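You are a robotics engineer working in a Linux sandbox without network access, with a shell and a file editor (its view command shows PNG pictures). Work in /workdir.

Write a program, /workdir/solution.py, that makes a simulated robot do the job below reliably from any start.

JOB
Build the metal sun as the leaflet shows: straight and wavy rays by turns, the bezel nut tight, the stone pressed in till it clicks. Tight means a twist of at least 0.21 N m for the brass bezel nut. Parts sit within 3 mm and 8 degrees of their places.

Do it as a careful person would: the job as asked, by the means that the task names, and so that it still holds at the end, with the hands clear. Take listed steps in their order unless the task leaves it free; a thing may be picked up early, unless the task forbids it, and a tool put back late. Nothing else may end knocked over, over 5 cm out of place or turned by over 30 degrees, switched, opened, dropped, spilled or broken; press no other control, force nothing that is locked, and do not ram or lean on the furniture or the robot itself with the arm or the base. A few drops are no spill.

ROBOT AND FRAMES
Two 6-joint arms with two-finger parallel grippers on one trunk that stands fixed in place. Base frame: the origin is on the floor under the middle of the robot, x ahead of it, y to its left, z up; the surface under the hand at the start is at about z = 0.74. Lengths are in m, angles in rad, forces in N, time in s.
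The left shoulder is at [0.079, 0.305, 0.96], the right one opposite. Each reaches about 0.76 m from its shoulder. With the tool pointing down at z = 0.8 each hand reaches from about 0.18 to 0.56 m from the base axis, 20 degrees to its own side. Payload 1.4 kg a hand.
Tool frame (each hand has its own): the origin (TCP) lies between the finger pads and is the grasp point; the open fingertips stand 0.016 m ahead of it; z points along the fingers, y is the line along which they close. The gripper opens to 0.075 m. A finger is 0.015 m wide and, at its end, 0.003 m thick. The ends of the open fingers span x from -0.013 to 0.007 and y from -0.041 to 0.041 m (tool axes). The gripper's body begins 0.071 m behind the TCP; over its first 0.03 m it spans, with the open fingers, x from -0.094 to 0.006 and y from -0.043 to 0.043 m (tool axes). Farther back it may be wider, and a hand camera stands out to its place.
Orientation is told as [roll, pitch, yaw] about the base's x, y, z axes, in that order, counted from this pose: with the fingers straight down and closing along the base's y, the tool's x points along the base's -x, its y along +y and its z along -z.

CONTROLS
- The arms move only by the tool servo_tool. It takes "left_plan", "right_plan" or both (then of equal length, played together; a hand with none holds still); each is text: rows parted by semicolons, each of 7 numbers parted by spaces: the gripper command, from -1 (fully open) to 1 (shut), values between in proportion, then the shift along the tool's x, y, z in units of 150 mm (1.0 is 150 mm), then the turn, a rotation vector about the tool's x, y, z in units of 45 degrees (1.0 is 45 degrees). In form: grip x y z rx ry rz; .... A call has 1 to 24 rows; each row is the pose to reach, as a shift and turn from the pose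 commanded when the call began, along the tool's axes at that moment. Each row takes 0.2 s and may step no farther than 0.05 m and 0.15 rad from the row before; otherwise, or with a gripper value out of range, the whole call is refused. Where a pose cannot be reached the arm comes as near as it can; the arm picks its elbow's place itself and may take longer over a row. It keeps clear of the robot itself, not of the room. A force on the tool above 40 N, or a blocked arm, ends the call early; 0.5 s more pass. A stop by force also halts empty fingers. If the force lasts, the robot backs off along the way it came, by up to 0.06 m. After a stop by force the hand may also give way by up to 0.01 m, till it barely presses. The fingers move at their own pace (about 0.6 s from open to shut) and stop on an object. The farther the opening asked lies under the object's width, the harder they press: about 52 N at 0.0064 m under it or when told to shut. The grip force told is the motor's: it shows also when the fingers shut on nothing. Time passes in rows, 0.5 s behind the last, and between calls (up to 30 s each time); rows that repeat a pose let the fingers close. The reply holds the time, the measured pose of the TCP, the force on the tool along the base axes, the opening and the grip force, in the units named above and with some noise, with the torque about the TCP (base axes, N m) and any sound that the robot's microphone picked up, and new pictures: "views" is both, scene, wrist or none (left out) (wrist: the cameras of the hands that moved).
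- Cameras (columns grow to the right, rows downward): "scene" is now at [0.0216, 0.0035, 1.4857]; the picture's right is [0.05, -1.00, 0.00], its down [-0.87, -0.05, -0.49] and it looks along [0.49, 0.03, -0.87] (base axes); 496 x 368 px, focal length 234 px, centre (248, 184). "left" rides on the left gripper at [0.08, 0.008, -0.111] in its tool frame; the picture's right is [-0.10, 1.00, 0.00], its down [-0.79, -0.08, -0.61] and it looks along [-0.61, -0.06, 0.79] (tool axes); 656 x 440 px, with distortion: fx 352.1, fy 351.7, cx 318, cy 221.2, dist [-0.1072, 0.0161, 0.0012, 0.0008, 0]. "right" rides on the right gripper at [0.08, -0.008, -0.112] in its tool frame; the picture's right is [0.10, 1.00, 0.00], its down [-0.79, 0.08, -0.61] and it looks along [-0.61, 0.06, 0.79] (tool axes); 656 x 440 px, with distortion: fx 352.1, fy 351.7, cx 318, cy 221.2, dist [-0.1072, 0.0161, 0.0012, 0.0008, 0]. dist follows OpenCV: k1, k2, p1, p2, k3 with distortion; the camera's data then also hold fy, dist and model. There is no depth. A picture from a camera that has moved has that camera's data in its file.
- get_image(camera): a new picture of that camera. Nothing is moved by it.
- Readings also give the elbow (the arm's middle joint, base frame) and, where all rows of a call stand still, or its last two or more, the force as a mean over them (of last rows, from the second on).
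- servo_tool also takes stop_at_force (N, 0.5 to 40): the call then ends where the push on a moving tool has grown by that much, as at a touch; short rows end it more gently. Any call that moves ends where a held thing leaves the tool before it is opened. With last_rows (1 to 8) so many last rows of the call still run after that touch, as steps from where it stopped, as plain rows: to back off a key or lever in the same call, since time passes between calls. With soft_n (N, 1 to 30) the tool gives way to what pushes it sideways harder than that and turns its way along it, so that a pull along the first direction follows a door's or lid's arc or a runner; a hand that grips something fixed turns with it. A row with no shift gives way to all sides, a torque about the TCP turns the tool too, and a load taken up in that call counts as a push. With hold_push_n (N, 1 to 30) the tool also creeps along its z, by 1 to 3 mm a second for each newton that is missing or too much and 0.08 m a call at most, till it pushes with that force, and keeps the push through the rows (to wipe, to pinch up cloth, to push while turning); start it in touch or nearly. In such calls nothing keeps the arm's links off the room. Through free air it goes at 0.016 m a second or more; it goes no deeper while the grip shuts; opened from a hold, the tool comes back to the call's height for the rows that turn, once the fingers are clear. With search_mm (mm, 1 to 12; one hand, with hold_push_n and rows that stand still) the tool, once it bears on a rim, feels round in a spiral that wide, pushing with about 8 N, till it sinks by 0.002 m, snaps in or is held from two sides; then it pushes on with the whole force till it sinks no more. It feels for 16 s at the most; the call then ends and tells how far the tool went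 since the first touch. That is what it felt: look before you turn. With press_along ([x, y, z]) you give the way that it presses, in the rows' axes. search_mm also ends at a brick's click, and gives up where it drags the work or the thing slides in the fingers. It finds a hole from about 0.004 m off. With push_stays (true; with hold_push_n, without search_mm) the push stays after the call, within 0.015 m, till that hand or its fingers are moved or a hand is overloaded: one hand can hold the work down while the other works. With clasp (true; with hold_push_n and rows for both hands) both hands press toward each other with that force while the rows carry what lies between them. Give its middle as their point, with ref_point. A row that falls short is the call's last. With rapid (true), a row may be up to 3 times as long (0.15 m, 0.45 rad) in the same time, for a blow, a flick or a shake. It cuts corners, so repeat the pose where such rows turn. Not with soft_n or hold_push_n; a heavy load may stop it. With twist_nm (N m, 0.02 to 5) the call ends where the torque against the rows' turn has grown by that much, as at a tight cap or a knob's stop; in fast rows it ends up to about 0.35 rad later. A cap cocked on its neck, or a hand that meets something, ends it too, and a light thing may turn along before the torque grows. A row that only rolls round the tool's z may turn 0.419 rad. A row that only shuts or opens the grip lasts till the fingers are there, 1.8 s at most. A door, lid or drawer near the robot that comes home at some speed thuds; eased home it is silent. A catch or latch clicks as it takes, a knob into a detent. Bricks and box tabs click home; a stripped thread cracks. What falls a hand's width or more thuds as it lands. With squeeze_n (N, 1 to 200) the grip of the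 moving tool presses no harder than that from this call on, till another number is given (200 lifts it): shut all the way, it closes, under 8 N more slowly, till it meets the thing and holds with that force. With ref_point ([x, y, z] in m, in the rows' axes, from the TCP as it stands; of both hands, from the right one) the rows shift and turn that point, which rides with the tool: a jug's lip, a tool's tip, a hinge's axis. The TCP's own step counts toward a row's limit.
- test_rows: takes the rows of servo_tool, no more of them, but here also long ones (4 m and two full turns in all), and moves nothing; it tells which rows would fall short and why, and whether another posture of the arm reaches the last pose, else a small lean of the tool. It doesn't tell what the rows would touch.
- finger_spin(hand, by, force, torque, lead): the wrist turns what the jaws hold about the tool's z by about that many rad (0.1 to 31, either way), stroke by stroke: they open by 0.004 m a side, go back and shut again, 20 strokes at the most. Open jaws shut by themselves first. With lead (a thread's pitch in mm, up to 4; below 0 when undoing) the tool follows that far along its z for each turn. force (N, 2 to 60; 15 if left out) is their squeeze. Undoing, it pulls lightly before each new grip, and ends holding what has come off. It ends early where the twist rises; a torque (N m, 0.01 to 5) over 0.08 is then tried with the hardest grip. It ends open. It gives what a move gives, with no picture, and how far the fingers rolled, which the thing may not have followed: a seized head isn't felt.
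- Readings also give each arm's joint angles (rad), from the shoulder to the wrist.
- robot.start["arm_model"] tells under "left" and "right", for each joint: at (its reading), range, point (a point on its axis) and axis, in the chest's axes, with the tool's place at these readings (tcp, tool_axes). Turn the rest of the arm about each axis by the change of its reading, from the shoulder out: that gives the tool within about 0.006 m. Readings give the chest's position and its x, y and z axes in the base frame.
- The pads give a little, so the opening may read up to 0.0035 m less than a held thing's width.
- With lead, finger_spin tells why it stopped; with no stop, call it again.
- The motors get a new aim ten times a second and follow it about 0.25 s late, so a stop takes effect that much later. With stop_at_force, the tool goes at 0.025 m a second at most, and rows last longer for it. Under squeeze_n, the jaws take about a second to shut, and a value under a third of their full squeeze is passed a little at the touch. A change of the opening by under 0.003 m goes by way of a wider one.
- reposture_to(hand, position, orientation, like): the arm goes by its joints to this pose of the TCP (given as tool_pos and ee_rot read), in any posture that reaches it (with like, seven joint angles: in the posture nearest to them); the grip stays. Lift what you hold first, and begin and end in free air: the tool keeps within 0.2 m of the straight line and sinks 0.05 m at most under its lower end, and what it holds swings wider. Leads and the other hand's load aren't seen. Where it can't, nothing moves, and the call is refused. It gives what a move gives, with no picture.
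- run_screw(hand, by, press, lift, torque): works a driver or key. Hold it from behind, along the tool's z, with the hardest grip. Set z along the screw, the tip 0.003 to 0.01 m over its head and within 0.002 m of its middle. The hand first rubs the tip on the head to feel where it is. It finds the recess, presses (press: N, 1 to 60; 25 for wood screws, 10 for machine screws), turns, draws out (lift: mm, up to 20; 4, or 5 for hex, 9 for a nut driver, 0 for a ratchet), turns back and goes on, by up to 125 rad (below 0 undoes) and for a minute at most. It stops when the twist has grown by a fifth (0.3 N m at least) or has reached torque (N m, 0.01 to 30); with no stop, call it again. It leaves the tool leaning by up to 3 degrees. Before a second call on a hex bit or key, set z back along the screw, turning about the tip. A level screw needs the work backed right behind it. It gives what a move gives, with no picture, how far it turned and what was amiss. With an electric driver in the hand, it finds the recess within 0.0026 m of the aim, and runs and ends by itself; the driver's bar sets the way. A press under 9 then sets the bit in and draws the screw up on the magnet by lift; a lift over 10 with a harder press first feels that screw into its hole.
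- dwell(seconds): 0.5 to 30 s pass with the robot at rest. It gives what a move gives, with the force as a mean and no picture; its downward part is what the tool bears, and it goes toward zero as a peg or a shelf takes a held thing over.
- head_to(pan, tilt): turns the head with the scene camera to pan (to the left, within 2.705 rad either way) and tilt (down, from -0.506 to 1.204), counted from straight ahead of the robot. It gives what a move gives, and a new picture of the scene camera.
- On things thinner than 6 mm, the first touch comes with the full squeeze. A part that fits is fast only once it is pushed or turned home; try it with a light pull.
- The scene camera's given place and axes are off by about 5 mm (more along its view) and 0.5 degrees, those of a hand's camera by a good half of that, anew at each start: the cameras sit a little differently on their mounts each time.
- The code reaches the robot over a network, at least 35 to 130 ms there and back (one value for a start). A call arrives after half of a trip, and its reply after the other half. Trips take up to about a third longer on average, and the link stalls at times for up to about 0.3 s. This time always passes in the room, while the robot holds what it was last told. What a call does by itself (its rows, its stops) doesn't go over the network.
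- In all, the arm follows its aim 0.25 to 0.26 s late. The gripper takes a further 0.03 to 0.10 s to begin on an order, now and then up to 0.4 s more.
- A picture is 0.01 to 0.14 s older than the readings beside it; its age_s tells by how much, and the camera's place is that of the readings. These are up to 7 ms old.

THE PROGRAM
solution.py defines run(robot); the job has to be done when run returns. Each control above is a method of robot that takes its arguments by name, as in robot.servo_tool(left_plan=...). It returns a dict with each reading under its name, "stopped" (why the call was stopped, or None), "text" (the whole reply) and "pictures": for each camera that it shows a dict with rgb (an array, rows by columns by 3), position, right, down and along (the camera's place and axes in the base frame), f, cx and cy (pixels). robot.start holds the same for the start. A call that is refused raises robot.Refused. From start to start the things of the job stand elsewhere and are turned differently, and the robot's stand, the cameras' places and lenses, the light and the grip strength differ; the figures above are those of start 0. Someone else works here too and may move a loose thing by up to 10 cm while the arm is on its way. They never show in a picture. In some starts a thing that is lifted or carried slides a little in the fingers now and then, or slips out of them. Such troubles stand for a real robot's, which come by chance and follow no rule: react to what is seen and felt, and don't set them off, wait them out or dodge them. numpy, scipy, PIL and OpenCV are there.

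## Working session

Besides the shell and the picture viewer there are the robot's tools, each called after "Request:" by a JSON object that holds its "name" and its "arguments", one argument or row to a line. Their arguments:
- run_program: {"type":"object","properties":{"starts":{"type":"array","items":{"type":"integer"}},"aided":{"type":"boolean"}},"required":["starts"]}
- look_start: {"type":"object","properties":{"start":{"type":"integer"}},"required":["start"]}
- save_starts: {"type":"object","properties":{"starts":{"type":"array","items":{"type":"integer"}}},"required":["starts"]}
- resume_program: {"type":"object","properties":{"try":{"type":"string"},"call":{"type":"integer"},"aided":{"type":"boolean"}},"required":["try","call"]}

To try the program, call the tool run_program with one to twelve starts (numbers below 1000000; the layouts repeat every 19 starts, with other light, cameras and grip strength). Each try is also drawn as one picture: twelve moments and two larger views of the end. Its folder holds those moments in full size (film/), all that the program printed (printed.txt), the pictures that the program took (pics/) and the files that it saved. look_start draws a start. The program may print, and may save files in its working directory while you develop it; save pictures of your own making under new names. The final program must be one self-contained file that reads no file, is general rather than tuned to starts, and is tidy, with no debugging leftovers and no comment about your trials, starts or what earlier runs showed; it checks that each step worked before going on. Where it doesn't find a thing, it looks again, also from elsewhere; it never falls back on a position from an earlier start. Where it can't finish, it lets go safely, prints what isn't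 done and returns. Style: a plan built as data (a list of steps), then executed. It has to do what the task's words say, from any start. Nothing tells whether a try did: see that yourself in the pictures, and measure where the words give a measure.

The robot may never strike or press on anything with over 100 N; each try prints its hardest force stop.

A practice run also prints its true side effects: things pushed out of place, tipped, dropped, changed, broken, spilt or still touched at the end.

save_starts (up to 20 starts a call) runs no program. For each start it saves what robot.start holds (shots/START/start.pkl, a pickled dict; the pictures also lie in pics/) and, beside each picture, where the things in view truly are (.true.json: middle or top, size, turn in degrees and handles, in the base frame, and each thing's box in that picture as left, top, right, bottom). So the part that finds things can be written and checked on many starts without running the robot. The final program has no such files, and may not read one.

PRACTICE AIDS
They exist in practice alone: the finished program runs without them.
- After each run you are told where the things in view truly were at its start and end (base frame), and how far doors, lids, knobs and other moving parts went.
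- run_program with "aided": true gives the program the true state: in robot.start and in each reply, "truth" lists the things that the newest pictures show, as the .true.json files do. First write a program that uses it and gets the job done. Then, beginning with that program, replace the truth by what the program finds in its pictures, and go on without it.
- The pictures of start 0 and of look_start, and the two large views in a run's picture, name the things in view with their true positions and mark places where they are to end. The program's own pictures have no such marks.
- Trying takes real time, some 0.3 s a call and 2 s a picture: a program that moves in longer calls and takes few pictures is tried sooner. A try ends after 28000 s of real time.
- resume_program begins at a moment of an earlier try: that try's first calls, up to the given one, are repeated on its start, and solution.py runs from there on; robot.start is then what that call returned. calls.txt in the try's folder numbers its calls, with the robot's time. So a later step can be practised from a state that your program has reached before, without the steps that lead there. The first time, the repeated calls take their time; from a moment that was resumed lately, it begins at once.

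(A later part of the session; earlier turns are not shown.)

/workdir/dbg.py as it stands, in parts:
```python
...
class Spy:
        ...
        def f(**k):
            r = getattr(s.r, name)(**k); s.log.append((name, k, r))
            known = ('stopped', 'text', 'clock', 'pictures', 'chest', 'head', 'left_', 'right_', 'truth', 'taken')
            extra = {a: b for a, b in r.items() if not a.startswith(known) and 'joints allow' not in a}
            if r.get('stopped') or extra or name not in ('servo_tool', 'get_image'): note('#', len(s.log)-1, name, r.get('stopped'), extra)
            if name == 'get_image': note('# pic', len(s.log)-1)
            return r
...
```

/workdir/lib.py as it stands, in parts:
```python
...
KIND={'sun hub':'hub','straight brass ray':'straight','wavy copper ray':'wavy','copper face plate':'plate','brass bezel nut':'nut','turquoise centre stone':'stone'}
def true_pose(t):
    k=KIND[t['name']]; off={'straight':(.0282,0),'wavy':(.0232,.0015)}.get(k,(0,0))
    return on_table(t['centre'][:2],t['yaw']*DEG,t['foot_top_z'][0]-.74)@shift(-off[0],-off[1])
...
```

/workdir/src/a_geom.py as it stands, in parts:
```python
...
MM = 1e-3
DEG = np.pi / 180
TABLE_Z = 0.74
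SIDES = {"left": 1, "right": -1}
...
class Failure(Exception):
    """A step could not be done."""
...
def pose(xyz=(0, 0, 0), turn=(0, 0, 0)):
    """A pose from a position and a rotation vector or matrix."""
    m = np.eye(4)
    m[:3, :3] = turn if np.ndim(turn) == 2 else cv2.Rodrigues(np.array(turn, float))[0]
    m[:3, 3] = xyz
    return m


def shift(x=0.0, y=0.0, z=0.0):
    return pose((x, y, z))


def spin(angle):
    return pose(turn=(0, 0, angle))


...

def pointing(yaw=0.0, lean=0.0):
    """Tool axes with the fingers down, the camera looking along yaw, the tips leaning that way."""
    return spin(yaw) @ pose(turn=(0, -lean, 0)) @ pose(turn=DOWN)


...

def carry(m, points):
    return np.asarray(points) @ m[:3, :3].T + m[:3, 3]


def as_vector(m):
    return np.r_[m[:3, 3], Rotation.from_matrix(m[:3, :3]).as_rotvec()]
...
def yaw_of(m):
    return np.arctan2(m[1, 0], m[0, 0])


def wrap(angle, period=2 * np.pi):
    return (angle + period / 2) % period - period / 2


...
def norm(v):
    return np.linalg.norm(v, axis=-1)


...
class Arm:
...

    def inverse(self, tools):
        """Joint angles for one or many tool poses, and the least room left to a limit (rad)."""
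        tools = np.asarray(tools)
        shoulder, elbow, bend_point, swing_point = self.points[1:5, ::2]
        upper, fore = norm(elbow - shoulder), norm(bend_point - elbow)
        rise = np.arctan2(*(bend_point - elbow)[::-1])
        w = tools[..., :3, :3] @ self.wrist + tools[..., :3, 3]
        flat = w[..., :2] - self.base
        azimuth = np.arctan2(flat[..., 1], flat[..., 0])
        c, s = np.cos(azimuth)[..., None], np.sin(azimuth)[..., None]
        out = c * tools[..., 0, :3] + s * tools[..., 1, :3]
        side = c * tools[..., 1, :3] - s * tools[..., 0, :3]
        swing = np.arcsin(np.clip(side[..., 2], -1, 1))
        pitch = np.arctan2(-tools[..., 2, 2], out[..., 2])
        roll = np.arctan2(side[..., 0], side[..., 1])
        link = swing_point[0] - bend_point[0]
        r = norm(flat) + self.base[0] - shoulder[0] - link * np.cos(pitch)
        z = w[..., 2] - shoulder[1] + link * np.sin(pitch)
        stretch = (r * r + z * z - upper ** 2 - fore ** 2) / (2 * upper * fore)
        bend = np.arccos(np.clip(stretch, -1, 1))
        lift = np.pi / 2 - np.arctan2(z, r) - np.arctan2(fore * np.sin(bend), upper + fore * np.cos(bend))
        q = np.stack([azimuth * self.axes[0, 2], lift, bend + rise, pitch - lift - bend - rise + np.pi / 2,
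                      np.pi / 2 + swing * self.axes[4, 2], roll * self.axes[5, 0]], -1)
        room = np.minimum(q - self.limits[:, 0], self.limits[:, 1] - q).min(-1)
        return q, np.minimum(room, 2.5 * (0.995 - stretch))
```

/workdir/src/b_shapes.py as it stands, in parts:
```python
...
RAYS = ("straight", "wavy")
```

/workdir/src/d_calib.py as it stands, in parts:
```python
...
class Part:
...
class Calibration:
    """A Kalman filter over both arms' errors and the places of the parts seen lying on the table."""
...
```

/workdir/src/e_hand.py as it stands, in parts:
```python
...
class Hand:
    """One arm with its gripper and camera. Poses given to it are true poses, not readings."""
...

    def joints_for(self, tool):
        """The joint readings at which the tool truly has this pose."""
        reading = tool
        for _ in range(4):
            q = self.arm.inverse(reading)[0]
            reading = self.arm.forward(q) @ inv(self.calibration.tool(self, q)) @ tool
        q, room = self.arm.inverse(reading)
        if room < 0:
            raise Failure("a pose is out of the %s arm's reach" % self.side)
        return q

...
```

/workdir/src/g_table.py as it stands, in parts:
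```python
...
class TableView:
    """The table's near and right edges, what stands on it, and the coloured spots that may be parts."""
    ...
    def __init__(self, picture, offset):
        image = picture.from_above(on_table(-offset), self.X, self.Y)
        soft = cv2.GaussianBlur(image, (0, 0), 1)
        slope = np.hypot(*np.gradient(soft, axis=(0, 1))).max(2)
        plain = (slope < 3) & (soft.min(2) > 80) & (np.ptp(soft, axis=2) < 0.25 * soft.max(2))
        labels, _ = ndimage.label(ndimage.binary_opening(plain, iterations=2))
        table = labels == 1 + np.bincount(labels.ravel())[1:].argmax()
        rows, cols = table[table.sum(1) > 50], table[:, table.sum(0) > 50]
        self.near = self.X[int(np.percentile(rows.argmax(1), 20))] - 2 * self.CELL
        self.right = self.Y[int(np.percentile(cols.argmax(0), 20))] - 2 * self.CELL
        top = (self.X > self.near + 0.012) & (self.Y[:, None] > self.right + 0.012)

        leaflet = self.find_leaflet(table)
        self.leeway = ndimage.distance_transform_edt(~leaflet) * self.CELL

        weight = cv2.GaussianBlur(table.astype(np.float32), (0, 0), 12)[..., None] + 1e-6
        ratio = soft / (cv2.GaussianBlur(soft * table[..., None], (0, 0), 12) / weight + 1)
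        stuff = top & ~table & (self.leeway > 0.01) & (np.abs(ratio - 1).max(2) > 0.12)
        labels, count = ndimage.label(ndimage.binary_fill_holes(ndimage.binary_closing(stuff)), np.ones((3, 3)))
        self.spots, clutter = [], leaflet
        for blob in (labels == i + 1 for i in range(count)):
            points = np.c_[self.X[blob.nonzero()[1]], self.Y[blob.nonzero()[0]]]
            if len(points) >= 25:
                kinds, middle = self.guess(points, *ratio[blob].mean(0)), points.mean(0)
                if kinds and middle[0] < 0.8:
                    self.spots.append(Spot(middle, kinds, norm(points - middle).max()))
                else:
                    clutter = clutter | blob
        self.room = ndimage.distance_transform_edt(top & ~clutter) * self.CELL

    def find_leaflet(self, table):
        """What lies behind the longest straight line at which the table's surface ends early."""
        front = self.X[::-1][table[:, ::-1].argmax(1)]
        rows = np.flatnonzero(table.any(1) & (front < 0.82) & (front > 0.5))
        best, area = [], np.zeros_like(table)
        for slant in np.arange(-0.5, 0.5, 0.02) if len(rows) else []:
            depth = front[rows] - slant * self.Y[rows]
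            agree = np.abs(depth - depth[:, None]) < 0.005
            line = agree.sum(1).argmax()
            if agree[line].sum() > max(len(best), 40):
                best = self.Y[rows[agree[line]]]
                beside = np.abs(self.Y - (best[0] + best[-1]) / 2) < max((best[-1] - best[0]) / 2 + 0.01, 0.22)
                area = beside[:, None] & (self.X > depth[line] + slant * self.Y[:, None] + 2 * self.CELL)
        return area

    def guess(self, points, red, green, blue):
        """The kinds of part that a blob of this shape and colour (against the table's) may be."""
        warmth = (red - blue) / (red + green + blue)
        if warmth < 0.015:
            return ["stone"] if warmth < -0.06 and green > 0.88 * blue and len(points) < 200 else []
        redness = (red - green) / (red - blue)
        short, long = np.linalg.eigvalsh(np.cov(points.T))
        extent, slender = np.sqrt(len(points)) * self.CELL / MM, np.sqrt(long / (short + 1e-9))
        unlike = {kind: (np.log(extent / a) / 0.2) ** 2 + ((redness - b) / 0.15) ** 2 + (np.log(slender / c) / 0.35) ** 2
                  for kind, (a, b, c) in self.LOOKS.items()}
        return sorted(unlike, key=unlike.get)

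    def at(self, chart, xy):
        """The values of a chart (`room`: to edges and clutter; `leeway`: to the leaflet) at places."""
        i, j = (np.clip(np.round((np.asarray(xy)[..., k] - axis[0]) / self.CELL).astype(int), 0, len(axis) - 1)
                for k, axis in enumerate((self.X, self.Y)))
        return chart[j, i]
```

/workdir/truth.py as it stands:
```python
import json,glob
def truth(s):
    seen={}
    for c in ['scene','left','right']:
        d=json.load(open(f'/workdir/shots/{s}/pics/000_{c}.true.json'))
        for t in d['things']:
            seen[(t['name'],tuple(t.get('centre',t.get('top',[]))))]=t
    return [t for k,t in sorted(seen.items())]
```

View /workdir/v/a.png

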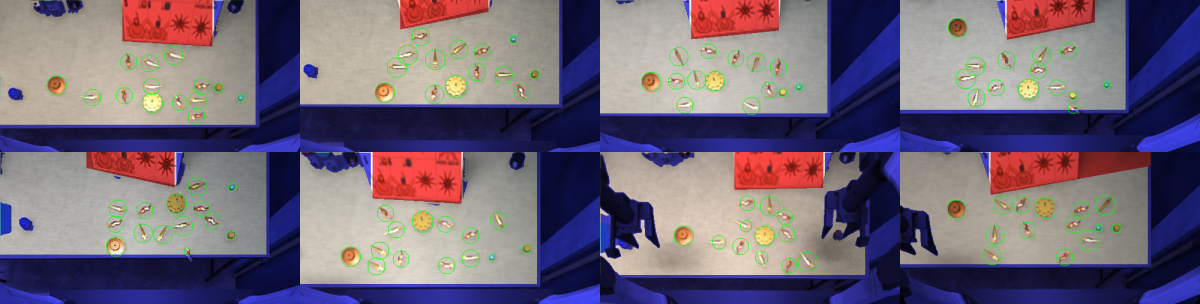

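```bash
cd /workdir; python - <<'E'
s=open('src/g_table.py').read()
s=s.replace('''        leaflet = self.find_leaflet(table)
        self.leeway = ndimage.distance_transform_edt(~leaflet) * self.CELL
''','''        behind = self.behind_leaflet(table)
        leaflet = behind > 0
        self.leeway = np.where(leaflet, -behind, ndimage.distance_transform_edt(~leaflet) * self.CELL)
''')
a=s.index('    def find_leaflet'); b=s.index('    def guess(')
s=s[:a]+'''    def behind_leaflet(self, table):
        """How far each cell lies behind the leaflet's foot: the longest line where the table ends early."""
        front = self.X[::-1][table[:, ::-1].argmax(1)]
        rows = np.flatnonzero(table.any(1) & (front < 0.82) & (front > 0.5))
        most, behind = 40, np.tile(self.X - 0.85, (len(self.Y), 1))
        for slant in np.arange(-0.5, 0.5, 0.02) if len(rows) else []:
            y, depth = self.Y[rows], front[rows] - slant * self.Y[rows]
            agree = (np.abs(depth - depth[:, None]) < 0.005) & (np.abs(y - y[:, None]) < 0.24)
            line = agree.sum(1).argmax()
            if agree[line].sum() > most:
                most, span = agree[line].sum(), y[agree[line]]
                beside = np.abs(self.Y - (span[0] + span[-1]) / 2) < 0.235
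                behind = beside[:, None] * (self.X - depth[line] - slant * self.Y[:, None] - 2 * self.CELL)
        return behind

'''+s[b:]
open('src/g_table.py','w').write(s)
s=open('src/a_geom.py').read()
s=s.replace("def inverse(self, tools):","def inverse(self, tools, offset=0):").replace("roll * self.axes[5, 0]], -1)","roll * self.axes[5, 0]], -1) - offset")
s=s.replace('''def pointing(''','''def many_on_table(x, y, yaw):
    """Poses on the table for arrays that broadcast together."""
    x, y, yaw = np.broadcast_arrays(x, y, yaw)
    m = np.tile(shift(z=TABLE_Z), x.shape + (1, 1))
    m[..., 0, :] = np.stack([np.cos(yaw), -np.sin(yaw), 0 * x, x], -1)
    m[..., 1, :] = np.stack([np.sin(yaw), np.cos(yaw), 0 * x, y], -1)
    return m


def pointing(''')
s=s.replace('''def carry(m, points):
    return np.asarray(points) @ m[:3, :3].T + m[:3, 3]''','''def carry(m, points):
    """Points moved by a pose, or by each of many poses."""
    if m.ndim == 2:
        return np.asarray(points) @ m[:3, :3].T + m[:3, 3]
    return np.asarray(points) @ np.swapaxes(m[..., :3, :3], -1, -2) + m[..., None, :3, 3]''')
open('src/a_geom.py','w').write(s)
s=open('src/e_hand.py').read()
s=s.replace('''    def joints_for(''','''    def room(self, tools):
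        """Roughly how far (rad) the joints stay from their limits at these poses."""
        return self.arm.inverse(tools, self.calibration.state[self.calibration.slots[self.side]][:6])[1]

    def joints_for(''')
open('src/e_hand.py','w').write(s)
E
cat > src/h_route.py <<'E'


# ---------------------------------------------------------------- grasps and routes

SEAT_RADIUS = 46.5 * MM
SUN_RADIUS = 0.12
WIDTHS = {"hub": 7.8 * MM, "straight": 18 * MM, "wavy": 20 * MM, "plate": 42.2 * MM, "nut": 31.6 * MM, "stone": 26 * MM}
DISCS = {kind: np.array(discs) * MM for kind, discs in {    # what a part covers: x, y, height, radius
    "hub": [(0, 0, 8, 46), (0, 0, 29, 4)], "plate": [(0, 0, 4, 45), (0, 0, 13, 21)],
    "nut": [(0, 0, 16, 16)], "stone": [(0, 0, 15, 13)],
    "straight": [(-9, 0, 8, 8), (5, 0, 10, 10), (19, 0, 10, 10), (33, 0, 10, 8), (46, 0, 10, 7), (57, 0, 9, 6),
                 (67, 0, 9, 5)],
    "wavy": [(-9, 0, 8, 8), (5, 0, 10, 10), (19, 3, 10, 10), (33, -3, 10, 8), (45, -3, 10, 7), (56, 3, 9, 6)]}.items()}


def seat(pocket):
    """The pose of a ray in a pocket, in the hub's frame."""
    return spin(pocket * np.pi / 5) @ shift(SEAT_RADIUS)


@dataclass(eq=False)
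class Grasp:
    hand: Hand
    tool: np.ndarray    # in the part's frame
    lean: float
    backward: bool      # the camera is on the side of a ray's tip

    @staticmethod
    def all(hands, kind):
        """The ways to hold a kind of part, each placed by the lowest corner of the fingertips."""
        corner = {"straight": [(8, 0, 0.3), (25, 0, 0.3)], "wavy": [(12, 2, 0.3), (30, 2, 0.3)],
                  "hub": [(-6, 0, 10.5)], "plate": [(-6, 0, 5.5)], "nut": [(-6, 0, 2.5)], "stone": [(-6, 0, 4)]}[kind]
        return [Grasp(hand, pose(np.multiply(xyz, MM)) @ spin(side * np.pi) @ shift(lean * 0.1 * MM)
                      @ pointing(0, lean * DEG) @ shift(-6 * MM, 0, -16 * MM), lean * DEG, bool(side))
                for hand in hands for side, xyz in enumerate(corner) for lean in (0, 12, 24, 33, 40)]


def turns(kind, poses):
    """Poses, with a new last axis for the turns that make no difference to a part."""
    angles = [0] if kind in RAYS else np.arange(-180, 180, 18) * DEG
    return np.asarray(poses)[..., None, :, :] @ np.array([spin(a) for a in angles])


class Router:
    """Finds who takes a part how, and where it's put down on the way when one move won't do."""

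    def __init__(self, hands, view, others):
        self.hands, self.view = hands, view
        self.discs = np.concatenate([np.zeros((0, 4))] + [np.c_[carry(p.pose, DISCS[p.kind][:, :3]), DISCS[p.kind][:, 3]]
                                                         for p in others])
        self.covered = np.ones(view.room.shape)
        for x, y, _, radius in self.discs:
            self.covered = np.minimum(self.covered, np.hypot(view.X - x, view.Y[:, None] - y) - radius)

    def finger_gap(self, kind, tools):
        """How far the fingers stay from other parts when they are just clear of this one."""
        y = WIDTHS[kind] / 2 + 0.004
        tips = carry(tools, [(x, s * y, z) for s in (-1, 1) for x, z in ((0.003, 0.015), (-0.006, 0.012))])
        return self.view.at(self.covered, tips).min(-1) - 0.003

    def costs(self, grasp, kind, poses, crowded=False):
        """What it costs to hold a part at each pose; infinite where it can't be done."""
        tools = poses @ grasp.tool
        room = np.minimum(grasp.hand.room(tools), grasp.hand.room(shift(z=0.05) @ tools))
        body = carry(tools, [(0.08, 0, -0.111), (0, 0, 0.016)] + [(x, y, -0.071) for x in (-0.1, 0) for y in (-0.06, 0.06)])
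        leeway = (self.view.at(self.view.leeway, body) + 0.35 * (body[..., 2] - TABLE_Z)).min(-1)
        camera, clear = body[..., 0, :], True
        for x, y, top, radius in self.discs[self.discs[:, 2] > camera[..., 2].min() - 0.03]:
            clear = clear & (norm(camera[..., :2] - [x, y]) > radius + 0.035)
        gap = 1 if crowded else self.finger_gap(kind, tools)
        cost = (grasp.lean / 0.6) ** 2 + 0.2 * grasp.backward + 0.3 * np.exp(-4 * room.clip(0)) + 2 * np.exp(-gap / 0.004)
        return np.where((room > 0.05) & (leeway > 0.015) & clear & (gap > -0.004), cost, np.inf)

    def free_places(self, kind, site):
        """Poses where a part can be put down, outside the sun's site, and how cramped each is."""
        x, y = np.meshgrid(np.arange(self.view.near, 0.6, 0.02), np.arange(-0.56, 0.56, 0.02))
        yaws = np.arange(0, 360, 20) * DEG if kind in RAYS else np.zeros(1)
        poses = many_on_table(x.reshape(-1, 1), y.reshape(-1, 1), yaws).reshape(-1, 4, 4)
        points, radii = carry(poses, DISCS[kind][:, :3])[..., :2], DISCS[kind][:, 3]
        gaps = np.minimum(self.view.at(self.covered, points), self.view.at(self.view.room, points))
        gap = (np.minimum(gaps, norm(points - site) - SUN_RADIUS - 0.005) - radii).min(-1)
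        return poses[gap > 0.012], np.exp(-gap[gap > 0.012] / 0.02)

    def next_move(self, part, finish, site, aside=False):
        """(cost, grasp, the part's pose as taken, its pose as put down, whether that is the goal).

        finish(grasp) gives the cost and pose of the goal; with aside the part only leaves the site.
        """
        grasps, here = Grasp.all(self.hands, part.kind), turns(part.kind, part.pose)
        taking = np.array([self.costs(g, part.kind, here) for g in grasps])
        ends = [finish(g) for g in grasps]
        holding = np.array([cost for cost, _ in ends])
        total = taking.min(1) + holding
        g = total.argmin()
        if not aside and total[g] < 1.6 or not np.isfinite(taking).any():
            return total[g], grasps[g], here[taking[g].argmin()], ends[g][1], True
        places, cramped = self.free_places(part.kind, site)
        places = turns(part.kind, places)
        putting = np.array([self.costs(g, part.kind, places) for g in grasps])
        least, onward = putting.min(2) + cramped, holding
        for _ in range(2):
            rest = (least + onward[:, None]).min(0) + 1.5 + norm(places[:, 0, :2, 3] - site)
            onward = np.minimum(holding, (least + rest).min(1, initial=np.inf))
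        way = norm(places[:, 0, :2, 3] - part.pose[:2, 3])
        staged = taking.min(1)[:, None] + least + way + (np.minimum(rest, 8) if aside else rest)
        if not aside and total[g] <= staged.min(initial=np.inf) + 0.5 or not staged.size:
            return np.inf if aside else total[g], grasps[g], here[taking[g].argmin()], ends[g][1], True
        g, k = np.unravel_index(staged.argmin(), staged.shape)
        return staged[g, k], grasps[g], here[taking[g].argmin()], places[k, putting[g, k].argmin()], False

    def goal(self, kind, target, builder):
        """The finish for next_move: a part's place in the sun, held upright enough."""
        most = {"hub": 45, "plate": 30, "nut": 1, "stone": 15}.get(kind, 26) * DEG
        poses = turns(kind, target)

        def finish(grasp):
            if grasp.lean > most or kind == "nut" and grasp.hand is not builder:
                return np.inf, None
            costs = self.costs(grasp, kind, poses, crowded=True)
            return costs.min(), poses[costs.argmin()]
        return finish

    def choose_site(self, hub, parts):
        """The hub's pose and the arm that reaches all round it, with few parts in the way."""
        x, y = np.meshgrid(np.arange(self.view.near + 0.1, 0.56, 0.01), np.arange(-0.4, 0.4, 0.01))
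        sites = np.r_[[hub.xy], np.c_[x.ravel(), y.ravel()]]
        room = self.view.at(self.view.room, sites)
        base = np.where(room > 0.095, 40 * np.maximum(0.135 - room, 0), np.inf) + (np.arange(len(sites)) > 0)
        for part in parts:
            base = base + in_site(part, sites)
        options = []
        for hand in self.hands:
            azimuth = np.arctan2(*(sites - hand.arm.base).T[::-1])
            hubs = many_on_table(*sites.T, np.r_[yaw_of(hub.pose), azimuth[1:]])
            upright = many_on_table(*sites.T, azimuth) @ shift(0.015, 0, 0.035) @ pointing()
            seats = hubs[:, None] @ np.array([seat(k) for k in range(10)])
            seating = np.min([self.costs(g, "wavy", seats @ shift(0.01), crowded=True)
                              for g in Grasp.all([hand], "wavy") if g.lean < 0.3], axis=0).sum(1)
            handed = sum(min(self.costs(g, p.kind, turns(p.kind, p.pose)).min() for g in Grasp.all([hand], p.kind)) > 1
                         for p in parts)
            middle = 8 * np.maximum(0.17 - SIDES[hand.side] * sites[:, 1], 0) * (sites[:, 0] > 0.42)
            cost = base + seating + handed + middle + np.where(hand.room(upright) > 0.05, 0, np.inf)
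            options.append((cost.min(), hubs[cost.argmin()], hand))
        cost, site, hand = min(options, key=lambda option: option[0])
        if np.isinf(cost):
            raise Failure("there is no place within reach to build the sun")
        return site, hand


def in_site(part, sites):
    """Whether a part lies where the sun will stand (for one site or many)."""
    points = carry(part.pose, DISCS[part.kind][:, :3])[:, :2]
    return (norm(np.asarray(sites)[..., None, :] - points) - DISCS[part.kind][:, 3]).min(-1) < SUN_RADIUS + 0.008
E
cat > t4.py <<'E'
from lib import *
from truth import truth
import sys
class R: pass
EDGE={0:(.243,-.543),1:(.345,-.561),2:(.24,-.477),3:(.3,-.402),4:(.252,-.591),5:(.303,-.435),6:(.252,-.486),7:(.366,-.45),8:(.318,-.393),9:(.306,-.549),10:(.306,-.504),11:(.201,-.543),12:(.303,-.39),13:(.354,-.597),14:(.357,-.45),15:(.252,-.534),16:(.207,-.45),17:(.3,-.396),18:(.252,-.531)}
def world(s):
    r=R(); r.start=pickle.load(open(f'shots/{s}/start.pkl','rb')); cal=Calibration(); hands=[Hand(r,h,cal) for h in SIDES]
    T=truth(s); parts=[Part(KIND[t['name']],true_pose(t),True) for t in T if t['name'] in KIND]
    V=TableView.__new__(TableView); V.near,V.right=EDGE[s]; lf=[t for t in T if t['name']=='leaflet']
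    c,yw=(lf[0]['centre'],(lf[0]['yaw']+90)*DEG) if lf else ((.8,0),0)
    X,Y=np.meshgrid(V.X-c[0],V.Y-c[1]); u=X*np.cos(yw)+Y*np.sin(yw)+.0965; v=-X*np.sin(yw)+Y*np.cos(yw); leaf=(u>0)&(np.abs(v)<.235)
    V.leeway=np.where(leaf,-u,ndimage.distance_transform_edt(~leaf)*V.CELL); V.room=ndimage.distance_transform_edt((V.X>V.near+.012)&(V.Y[:,None]>V.right+.012)&~leaf)*V.CELL
    return hands,parts,V
if __name__=='__main__':
  for s in range(19):
    hands,parts,V=world(s); t0=time.time()
    hub=[p for p in parts if p.kind=='hub']
    if not hub: print(s,'no hub'); continue
    hub=hub[0]; rest=[p for p in parts if p is not hub]
    site,b=Router(hands,V,[]).choose_site(hub,rest); out=[]; t1=time.time()
    def router(p): return Router(hands,V,[o for o in parts if o is not p])
    def go(p,target,aside=False):
        txt=p.kind[:2]+':'
        for i in range(4):
            Rt=router(p); c,g,a,z,fin=Rt.next_move(p,Rt.goal(p.kind,target,b),site[:2,3],aside)
            if np.isinf(c):
                h=min(hands,key=lambda h:norm(p.xy-h.arm.base)); d=p.xy-h.arm.base
                if norm(d)<.5: txt+='STUCK'; break
                txt+='[RAKE %.2f %d]'%(norm(d),wrap(yaw_of(p.pose)-np.arctan2(d[1],d[0]),np.pi)/DEG); p.pose=shift(*(-.05*d/norm(d)))@p.pose; continue
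            txt+=g.hand.side[0]+('B' if g.backward else '')+('%d'%round(g.lean/DEG) if g.lean else ''); p.pose=z
            if fin or aside: break
            txt+='>'
        out.append(txt)
    for p in sorted(rest,key=lambda p:-norm(p.xy-site[:2,3])):
        if in_site(p,site[:2,3]): go(p,site@seat(0) if p.kind in RAYS else site,True)
    out.append('|')
    if norm(hub.xy-site[:2,3])>.001: go(hub,site); hub.pose=site
    for kind,ks in (('straight',range(0,10,2)),('wavy',range(1,10,2))):
        for k in ks:
            c=[p for p in rest if p.kind==kind and not p.done]
            if not c: continue
            def direct(p):
                Rt=router(p); f=Rt.goal(kind,site@seat(k),b); return min(min(Rt.costs(g,kind,p.pose[None]).min()+f(g)[0] for g in Grasp.all(hands,kind)),5)+norm(p.xy-site[:2,3])
            p=min(c,key=direct); go(p,site@seat(k)); p.done=True
    for kind,z in (('plate',.008),('nut',.021),('stone',.033)):
        for p in rest:
            if p.kind==kind: go(p,shift(z=z)@site)
    print(s,b.side,site[:2,3].round(2),'e%.2f'%V.near,*out,'%.1f %.1f'%(t1-t0,time.time()-t1))
E
python t4.py
```

```text
0 right [ 0.38 -0.01] e0.24 wa:r st:l12 | st:l st:r st:l st:rB33>r st:rB33>l wa:r wa:r wa:r wa:lB wa:l24 pl:l nu:r st:r 0.3 4.0
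1 right [ 0.48 -0.19] e0.34 wa:r12 st:r12 | hu:r st:r12 st:[RAKE 0.63 -80]l40>r st:l24>rB st:lB33>rB12 st:l>r wa:r12 wa:rB wa:[RAKE 0.58 -82][RAKE 0.53 -82]STUCK wa:r12 wa:[RAKE 0.65 -63][RAKE 0.60 -63]lB24>r12 pl:l>r nu:r st:r33>r 0.2 5.1
2 left [0.39 0.36] e0.24 pl:l | hu:l st:l st:l st:lB st:l12>lB st:rB33>l wa:lB>l wa:lB24 wa:[RAKE 0.57 86]lB wa:r>l wa:l40>l pl:l nu:r>l st:r>l 0.3 5.1
3 left [0.45 0.19] e0.30 st:l | hu:l st:l st:l st:lB st:lB24 st:lB33>l wa:l wa:lB wa:[RAKE 0.57 85]lB wa:l24 wa:r12>l pl:l nu:r>l st:r>l 0.2 3.8
4 right [ 0.42 -0.4 ] e0.25 nu:r | hu:r st:r st:rB st:r24>rB st:l>rB st:l>r wa:r wa:rB wa:rB wa:r12 wa:[RAKE 0.63 -53]lB33>r pl:l>r nu:r st:r24>r 0.2 4.9
5 left [0.45 0.3 ] e0.30 st:l st:l | hu:l33 st:l st:l st:l>lB st:l12>lB st:[RAKE 0.57 71]r12>l wa:l wa:l wa:lB24 wa:l24 wa:rB24>l pl:l nu:r24>l st:r>l 0.2 4.5
6 left [0.49 0.16] e0.25 st:lB12 | hu:l st:l12 st:l st:lB st:lB24 st:r24>l wa:l12 wa:l wa:lB wa:rB24 wa:[RAKE 0.56 75]r>l12 pl:l nu:r>l st:r>l 0.2 4.0
7 right [ 0.5  -0.31] e0.37 | hu:r33 st:r12 st:rB40>r st:l>rB st:l>rB st:l>r wa:r12 wa:rB wa:[RAKE 0.59 -61]rB24 wa:l>r wa:l40>r12 pl:l>r nu:r st:r33>r 0.1 4.0
8 left [0.46 0.21] e0.32 wa:lB12 wa:l | hu:l st:l st:l st:lB st:lB12 st:l24 wa:l wa:l wa:l12>lB wa:l12 wa:[RAKE 0.58 87][RAKE 0.53 87]r>l pl:[RAKE 0.68 25]l40>l nu:l st:r>l 0.2 4.1
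9 right [ 0.46 -0.39] e0.31 st:r | hu:r24 st:r st:r st:[RAKE 0.65 -83][RAKE 0.60 -83]l40>rB st:lB33>rB st:l>r wa:r wa:r wa:r>rB wa:r wa:l12>r pl:l24>r nu:r st:r 0.2 4.3
10 left [0.45 0.14] e0.31 wa:l | hu:l33 st:l st:l st:l24>lB st:rB24 st:rB24 wa:l wa:lB wa:lB24 wa:rB12 wa:[RAKE 0.55 89]r>l pl:l24 nu:r>l st:r>l 0.2 3.8
11 right [ 0.34 -0.13] e0.20 wa:r | hu:r st:r st:r st:lB st:rB st:r12 wa:r wa:r wa:l wa:rB wa:l24 pl:l nu:r st:r 0.3 3.2
12 left [0.43 0.16] e0.30 wa:lB | hu:l24 st:l st:l st:lB12 st:l12>lB st:rB33>l wa:l wa:l wa:[RAKE 0.59 -80][RAKE 0.54 -80]lB wa:rB12 wa:[RAKE 0.65 80][RAKE 0.60 80]l40>l pl:l nu:r>l st:r>l 0.2 4.0
13 left [0.5  0.35] e0.35 | hu:r33>l24 st:l12 st:l12 st:[RAKE 0.55 87]lB st:r>lB st:[RAKE 0.65 -78][RAKE 0.60 -78][RAKE 0.55 -78]r> wa:l12 wa:l33>l wa:r>lB wa:[RAKE 0.53 85]r>l wa:r>l12 pl:l nu:r>l 0.1 4.3
14 left [0.51 0.3 ] e0.36 wa:l st:l12 | hu:l st:l12 st:l12 st:lB12 st:lB40>lB st:[RAKE 0.63 -50]lB33>l wa:l12 wa:l wa:lB wa:[RAKE 0.64 -79][RAKE 0.59 -79]lB33>l wa:[RAKE 0.63 53]rB33>l12 pl:l24 nu:r>l st:[RAKE 0.64 45]r33>l 0.1 4.8
15 left [0.38 0.39] e0.25 wa:l | hu:l st:l st:l st:lB st:l12>lB st:[RAKE 0.55 76]r>l wa:l wa:l wa:lB24 wa:lB24 wa:rB>l pl:l24 nu:r>l st:r>l 0.2 5.0
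16 left [0.36 0.18] e0.21 wa:l | hu:l st:l st:l st:lB st:rB12 st:r>l wa:l wa:lB wa:lB wa:rB12 wa:lB24>l pl:l nu:r>l st:r>l 0.3 4.5
17 left [0.49 0.15] e0.30 st:l | hu:l st:l12 st:l st:l>lB st:[RAKE 0.67 18]r33>lB st:l wa:l12 wa:lB wa:[RAKE 0.62 -44]l33>lB wa:lB33>l wa:[RAKE 0.59 75]rB33>l12 pl:l24 nu:r>l st:r>l 0.3 5.2
18 left [0.4  0.31] e0.25 pl:l | hu:l st:l st:l st:lB st:[RAKE 0.59 79][RAKE 0.54 79]r>lB st:l24 wa:l wa:[RAKE 0.58 84][RAKE 0.53 84]l wa:r>lB wa:[RAKE 0.55 -80]r>l wa:r>l pl:l nu:r>l st:r>l 0.2 5.5
```

```bash
cd /workdir; cat > t5.py <<'E'
from t4 import *
hands,parts,V=world(0); h=hands[1]; r=np.arange(.4,.75,.002)
for lean in (0,12,24,33,40,45,48):
    print(lean,[ (b,round(float(r[h.room(many_on_table(.06+r,-.3,b*DEG)@pointing(0,lean*DEG)@shift(-.006,0,-.016))>.05].max(initial=0)),3)) for b in (0,20,40,60,80,90,100)])
for tilt in (30,40,50,55):
    print('side',tilt,[round(float(r[h.room(many_on_table(.06+r,-.3,0)@pointing(0,tilt*DEG)@spin(a*DEG)@shift(0,0,-.016))>.05].max(initial=0)),3) for a in (0,45,90,110)])
E
python t5.py
```

```text
0 [(0, 0.48), (20, 0.484), (40, 0.492), (60, 0.504), (80, 0.52), (90, 0.528), (100, 0.538)]
12 [(0, 0.534), (20, 0.534), (40, 0.534), (60, 0.532), (80, 0.532), (90, 0.53), (100, 0.53)]
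24 [(0, 0.59), (20, 0.586), (40, 0.576), (60, 0.56), (80, 0.538), (90, 0.528), (100, 0.518)]
33 [(0, 0.63), (20, 0.624), (40, 0.606), (60, 0.578), (80, 0.542), (90, 0.522), (100, 0.504)]
40 [(0, 0.658), (20, 0.65), (40, 0.628), (60, 0.59), (80, 0.542), (90, 0.516), (100, 0.49)]
45 [(0, 0.678), (20, 0.67), (40, 0.642), (60, 0.598), (80, 0.54), (90, 0.51), (100, 0.0)]
48 [(0, 0.688), (20, 0.68), (40, 0.652), (60, 0.604), (80, 0.538), (90, 0.506), (100, 0.0)]
side 30 [0.622, 0.632, 0.658, 0.672]
side 40 [0.664, 0.672, 0.694, 0.706]
side 50 [0.7, 0.706, 0.724, 0.732]
side 55 [0.716, 0.722, 0.736, 0.742]
```

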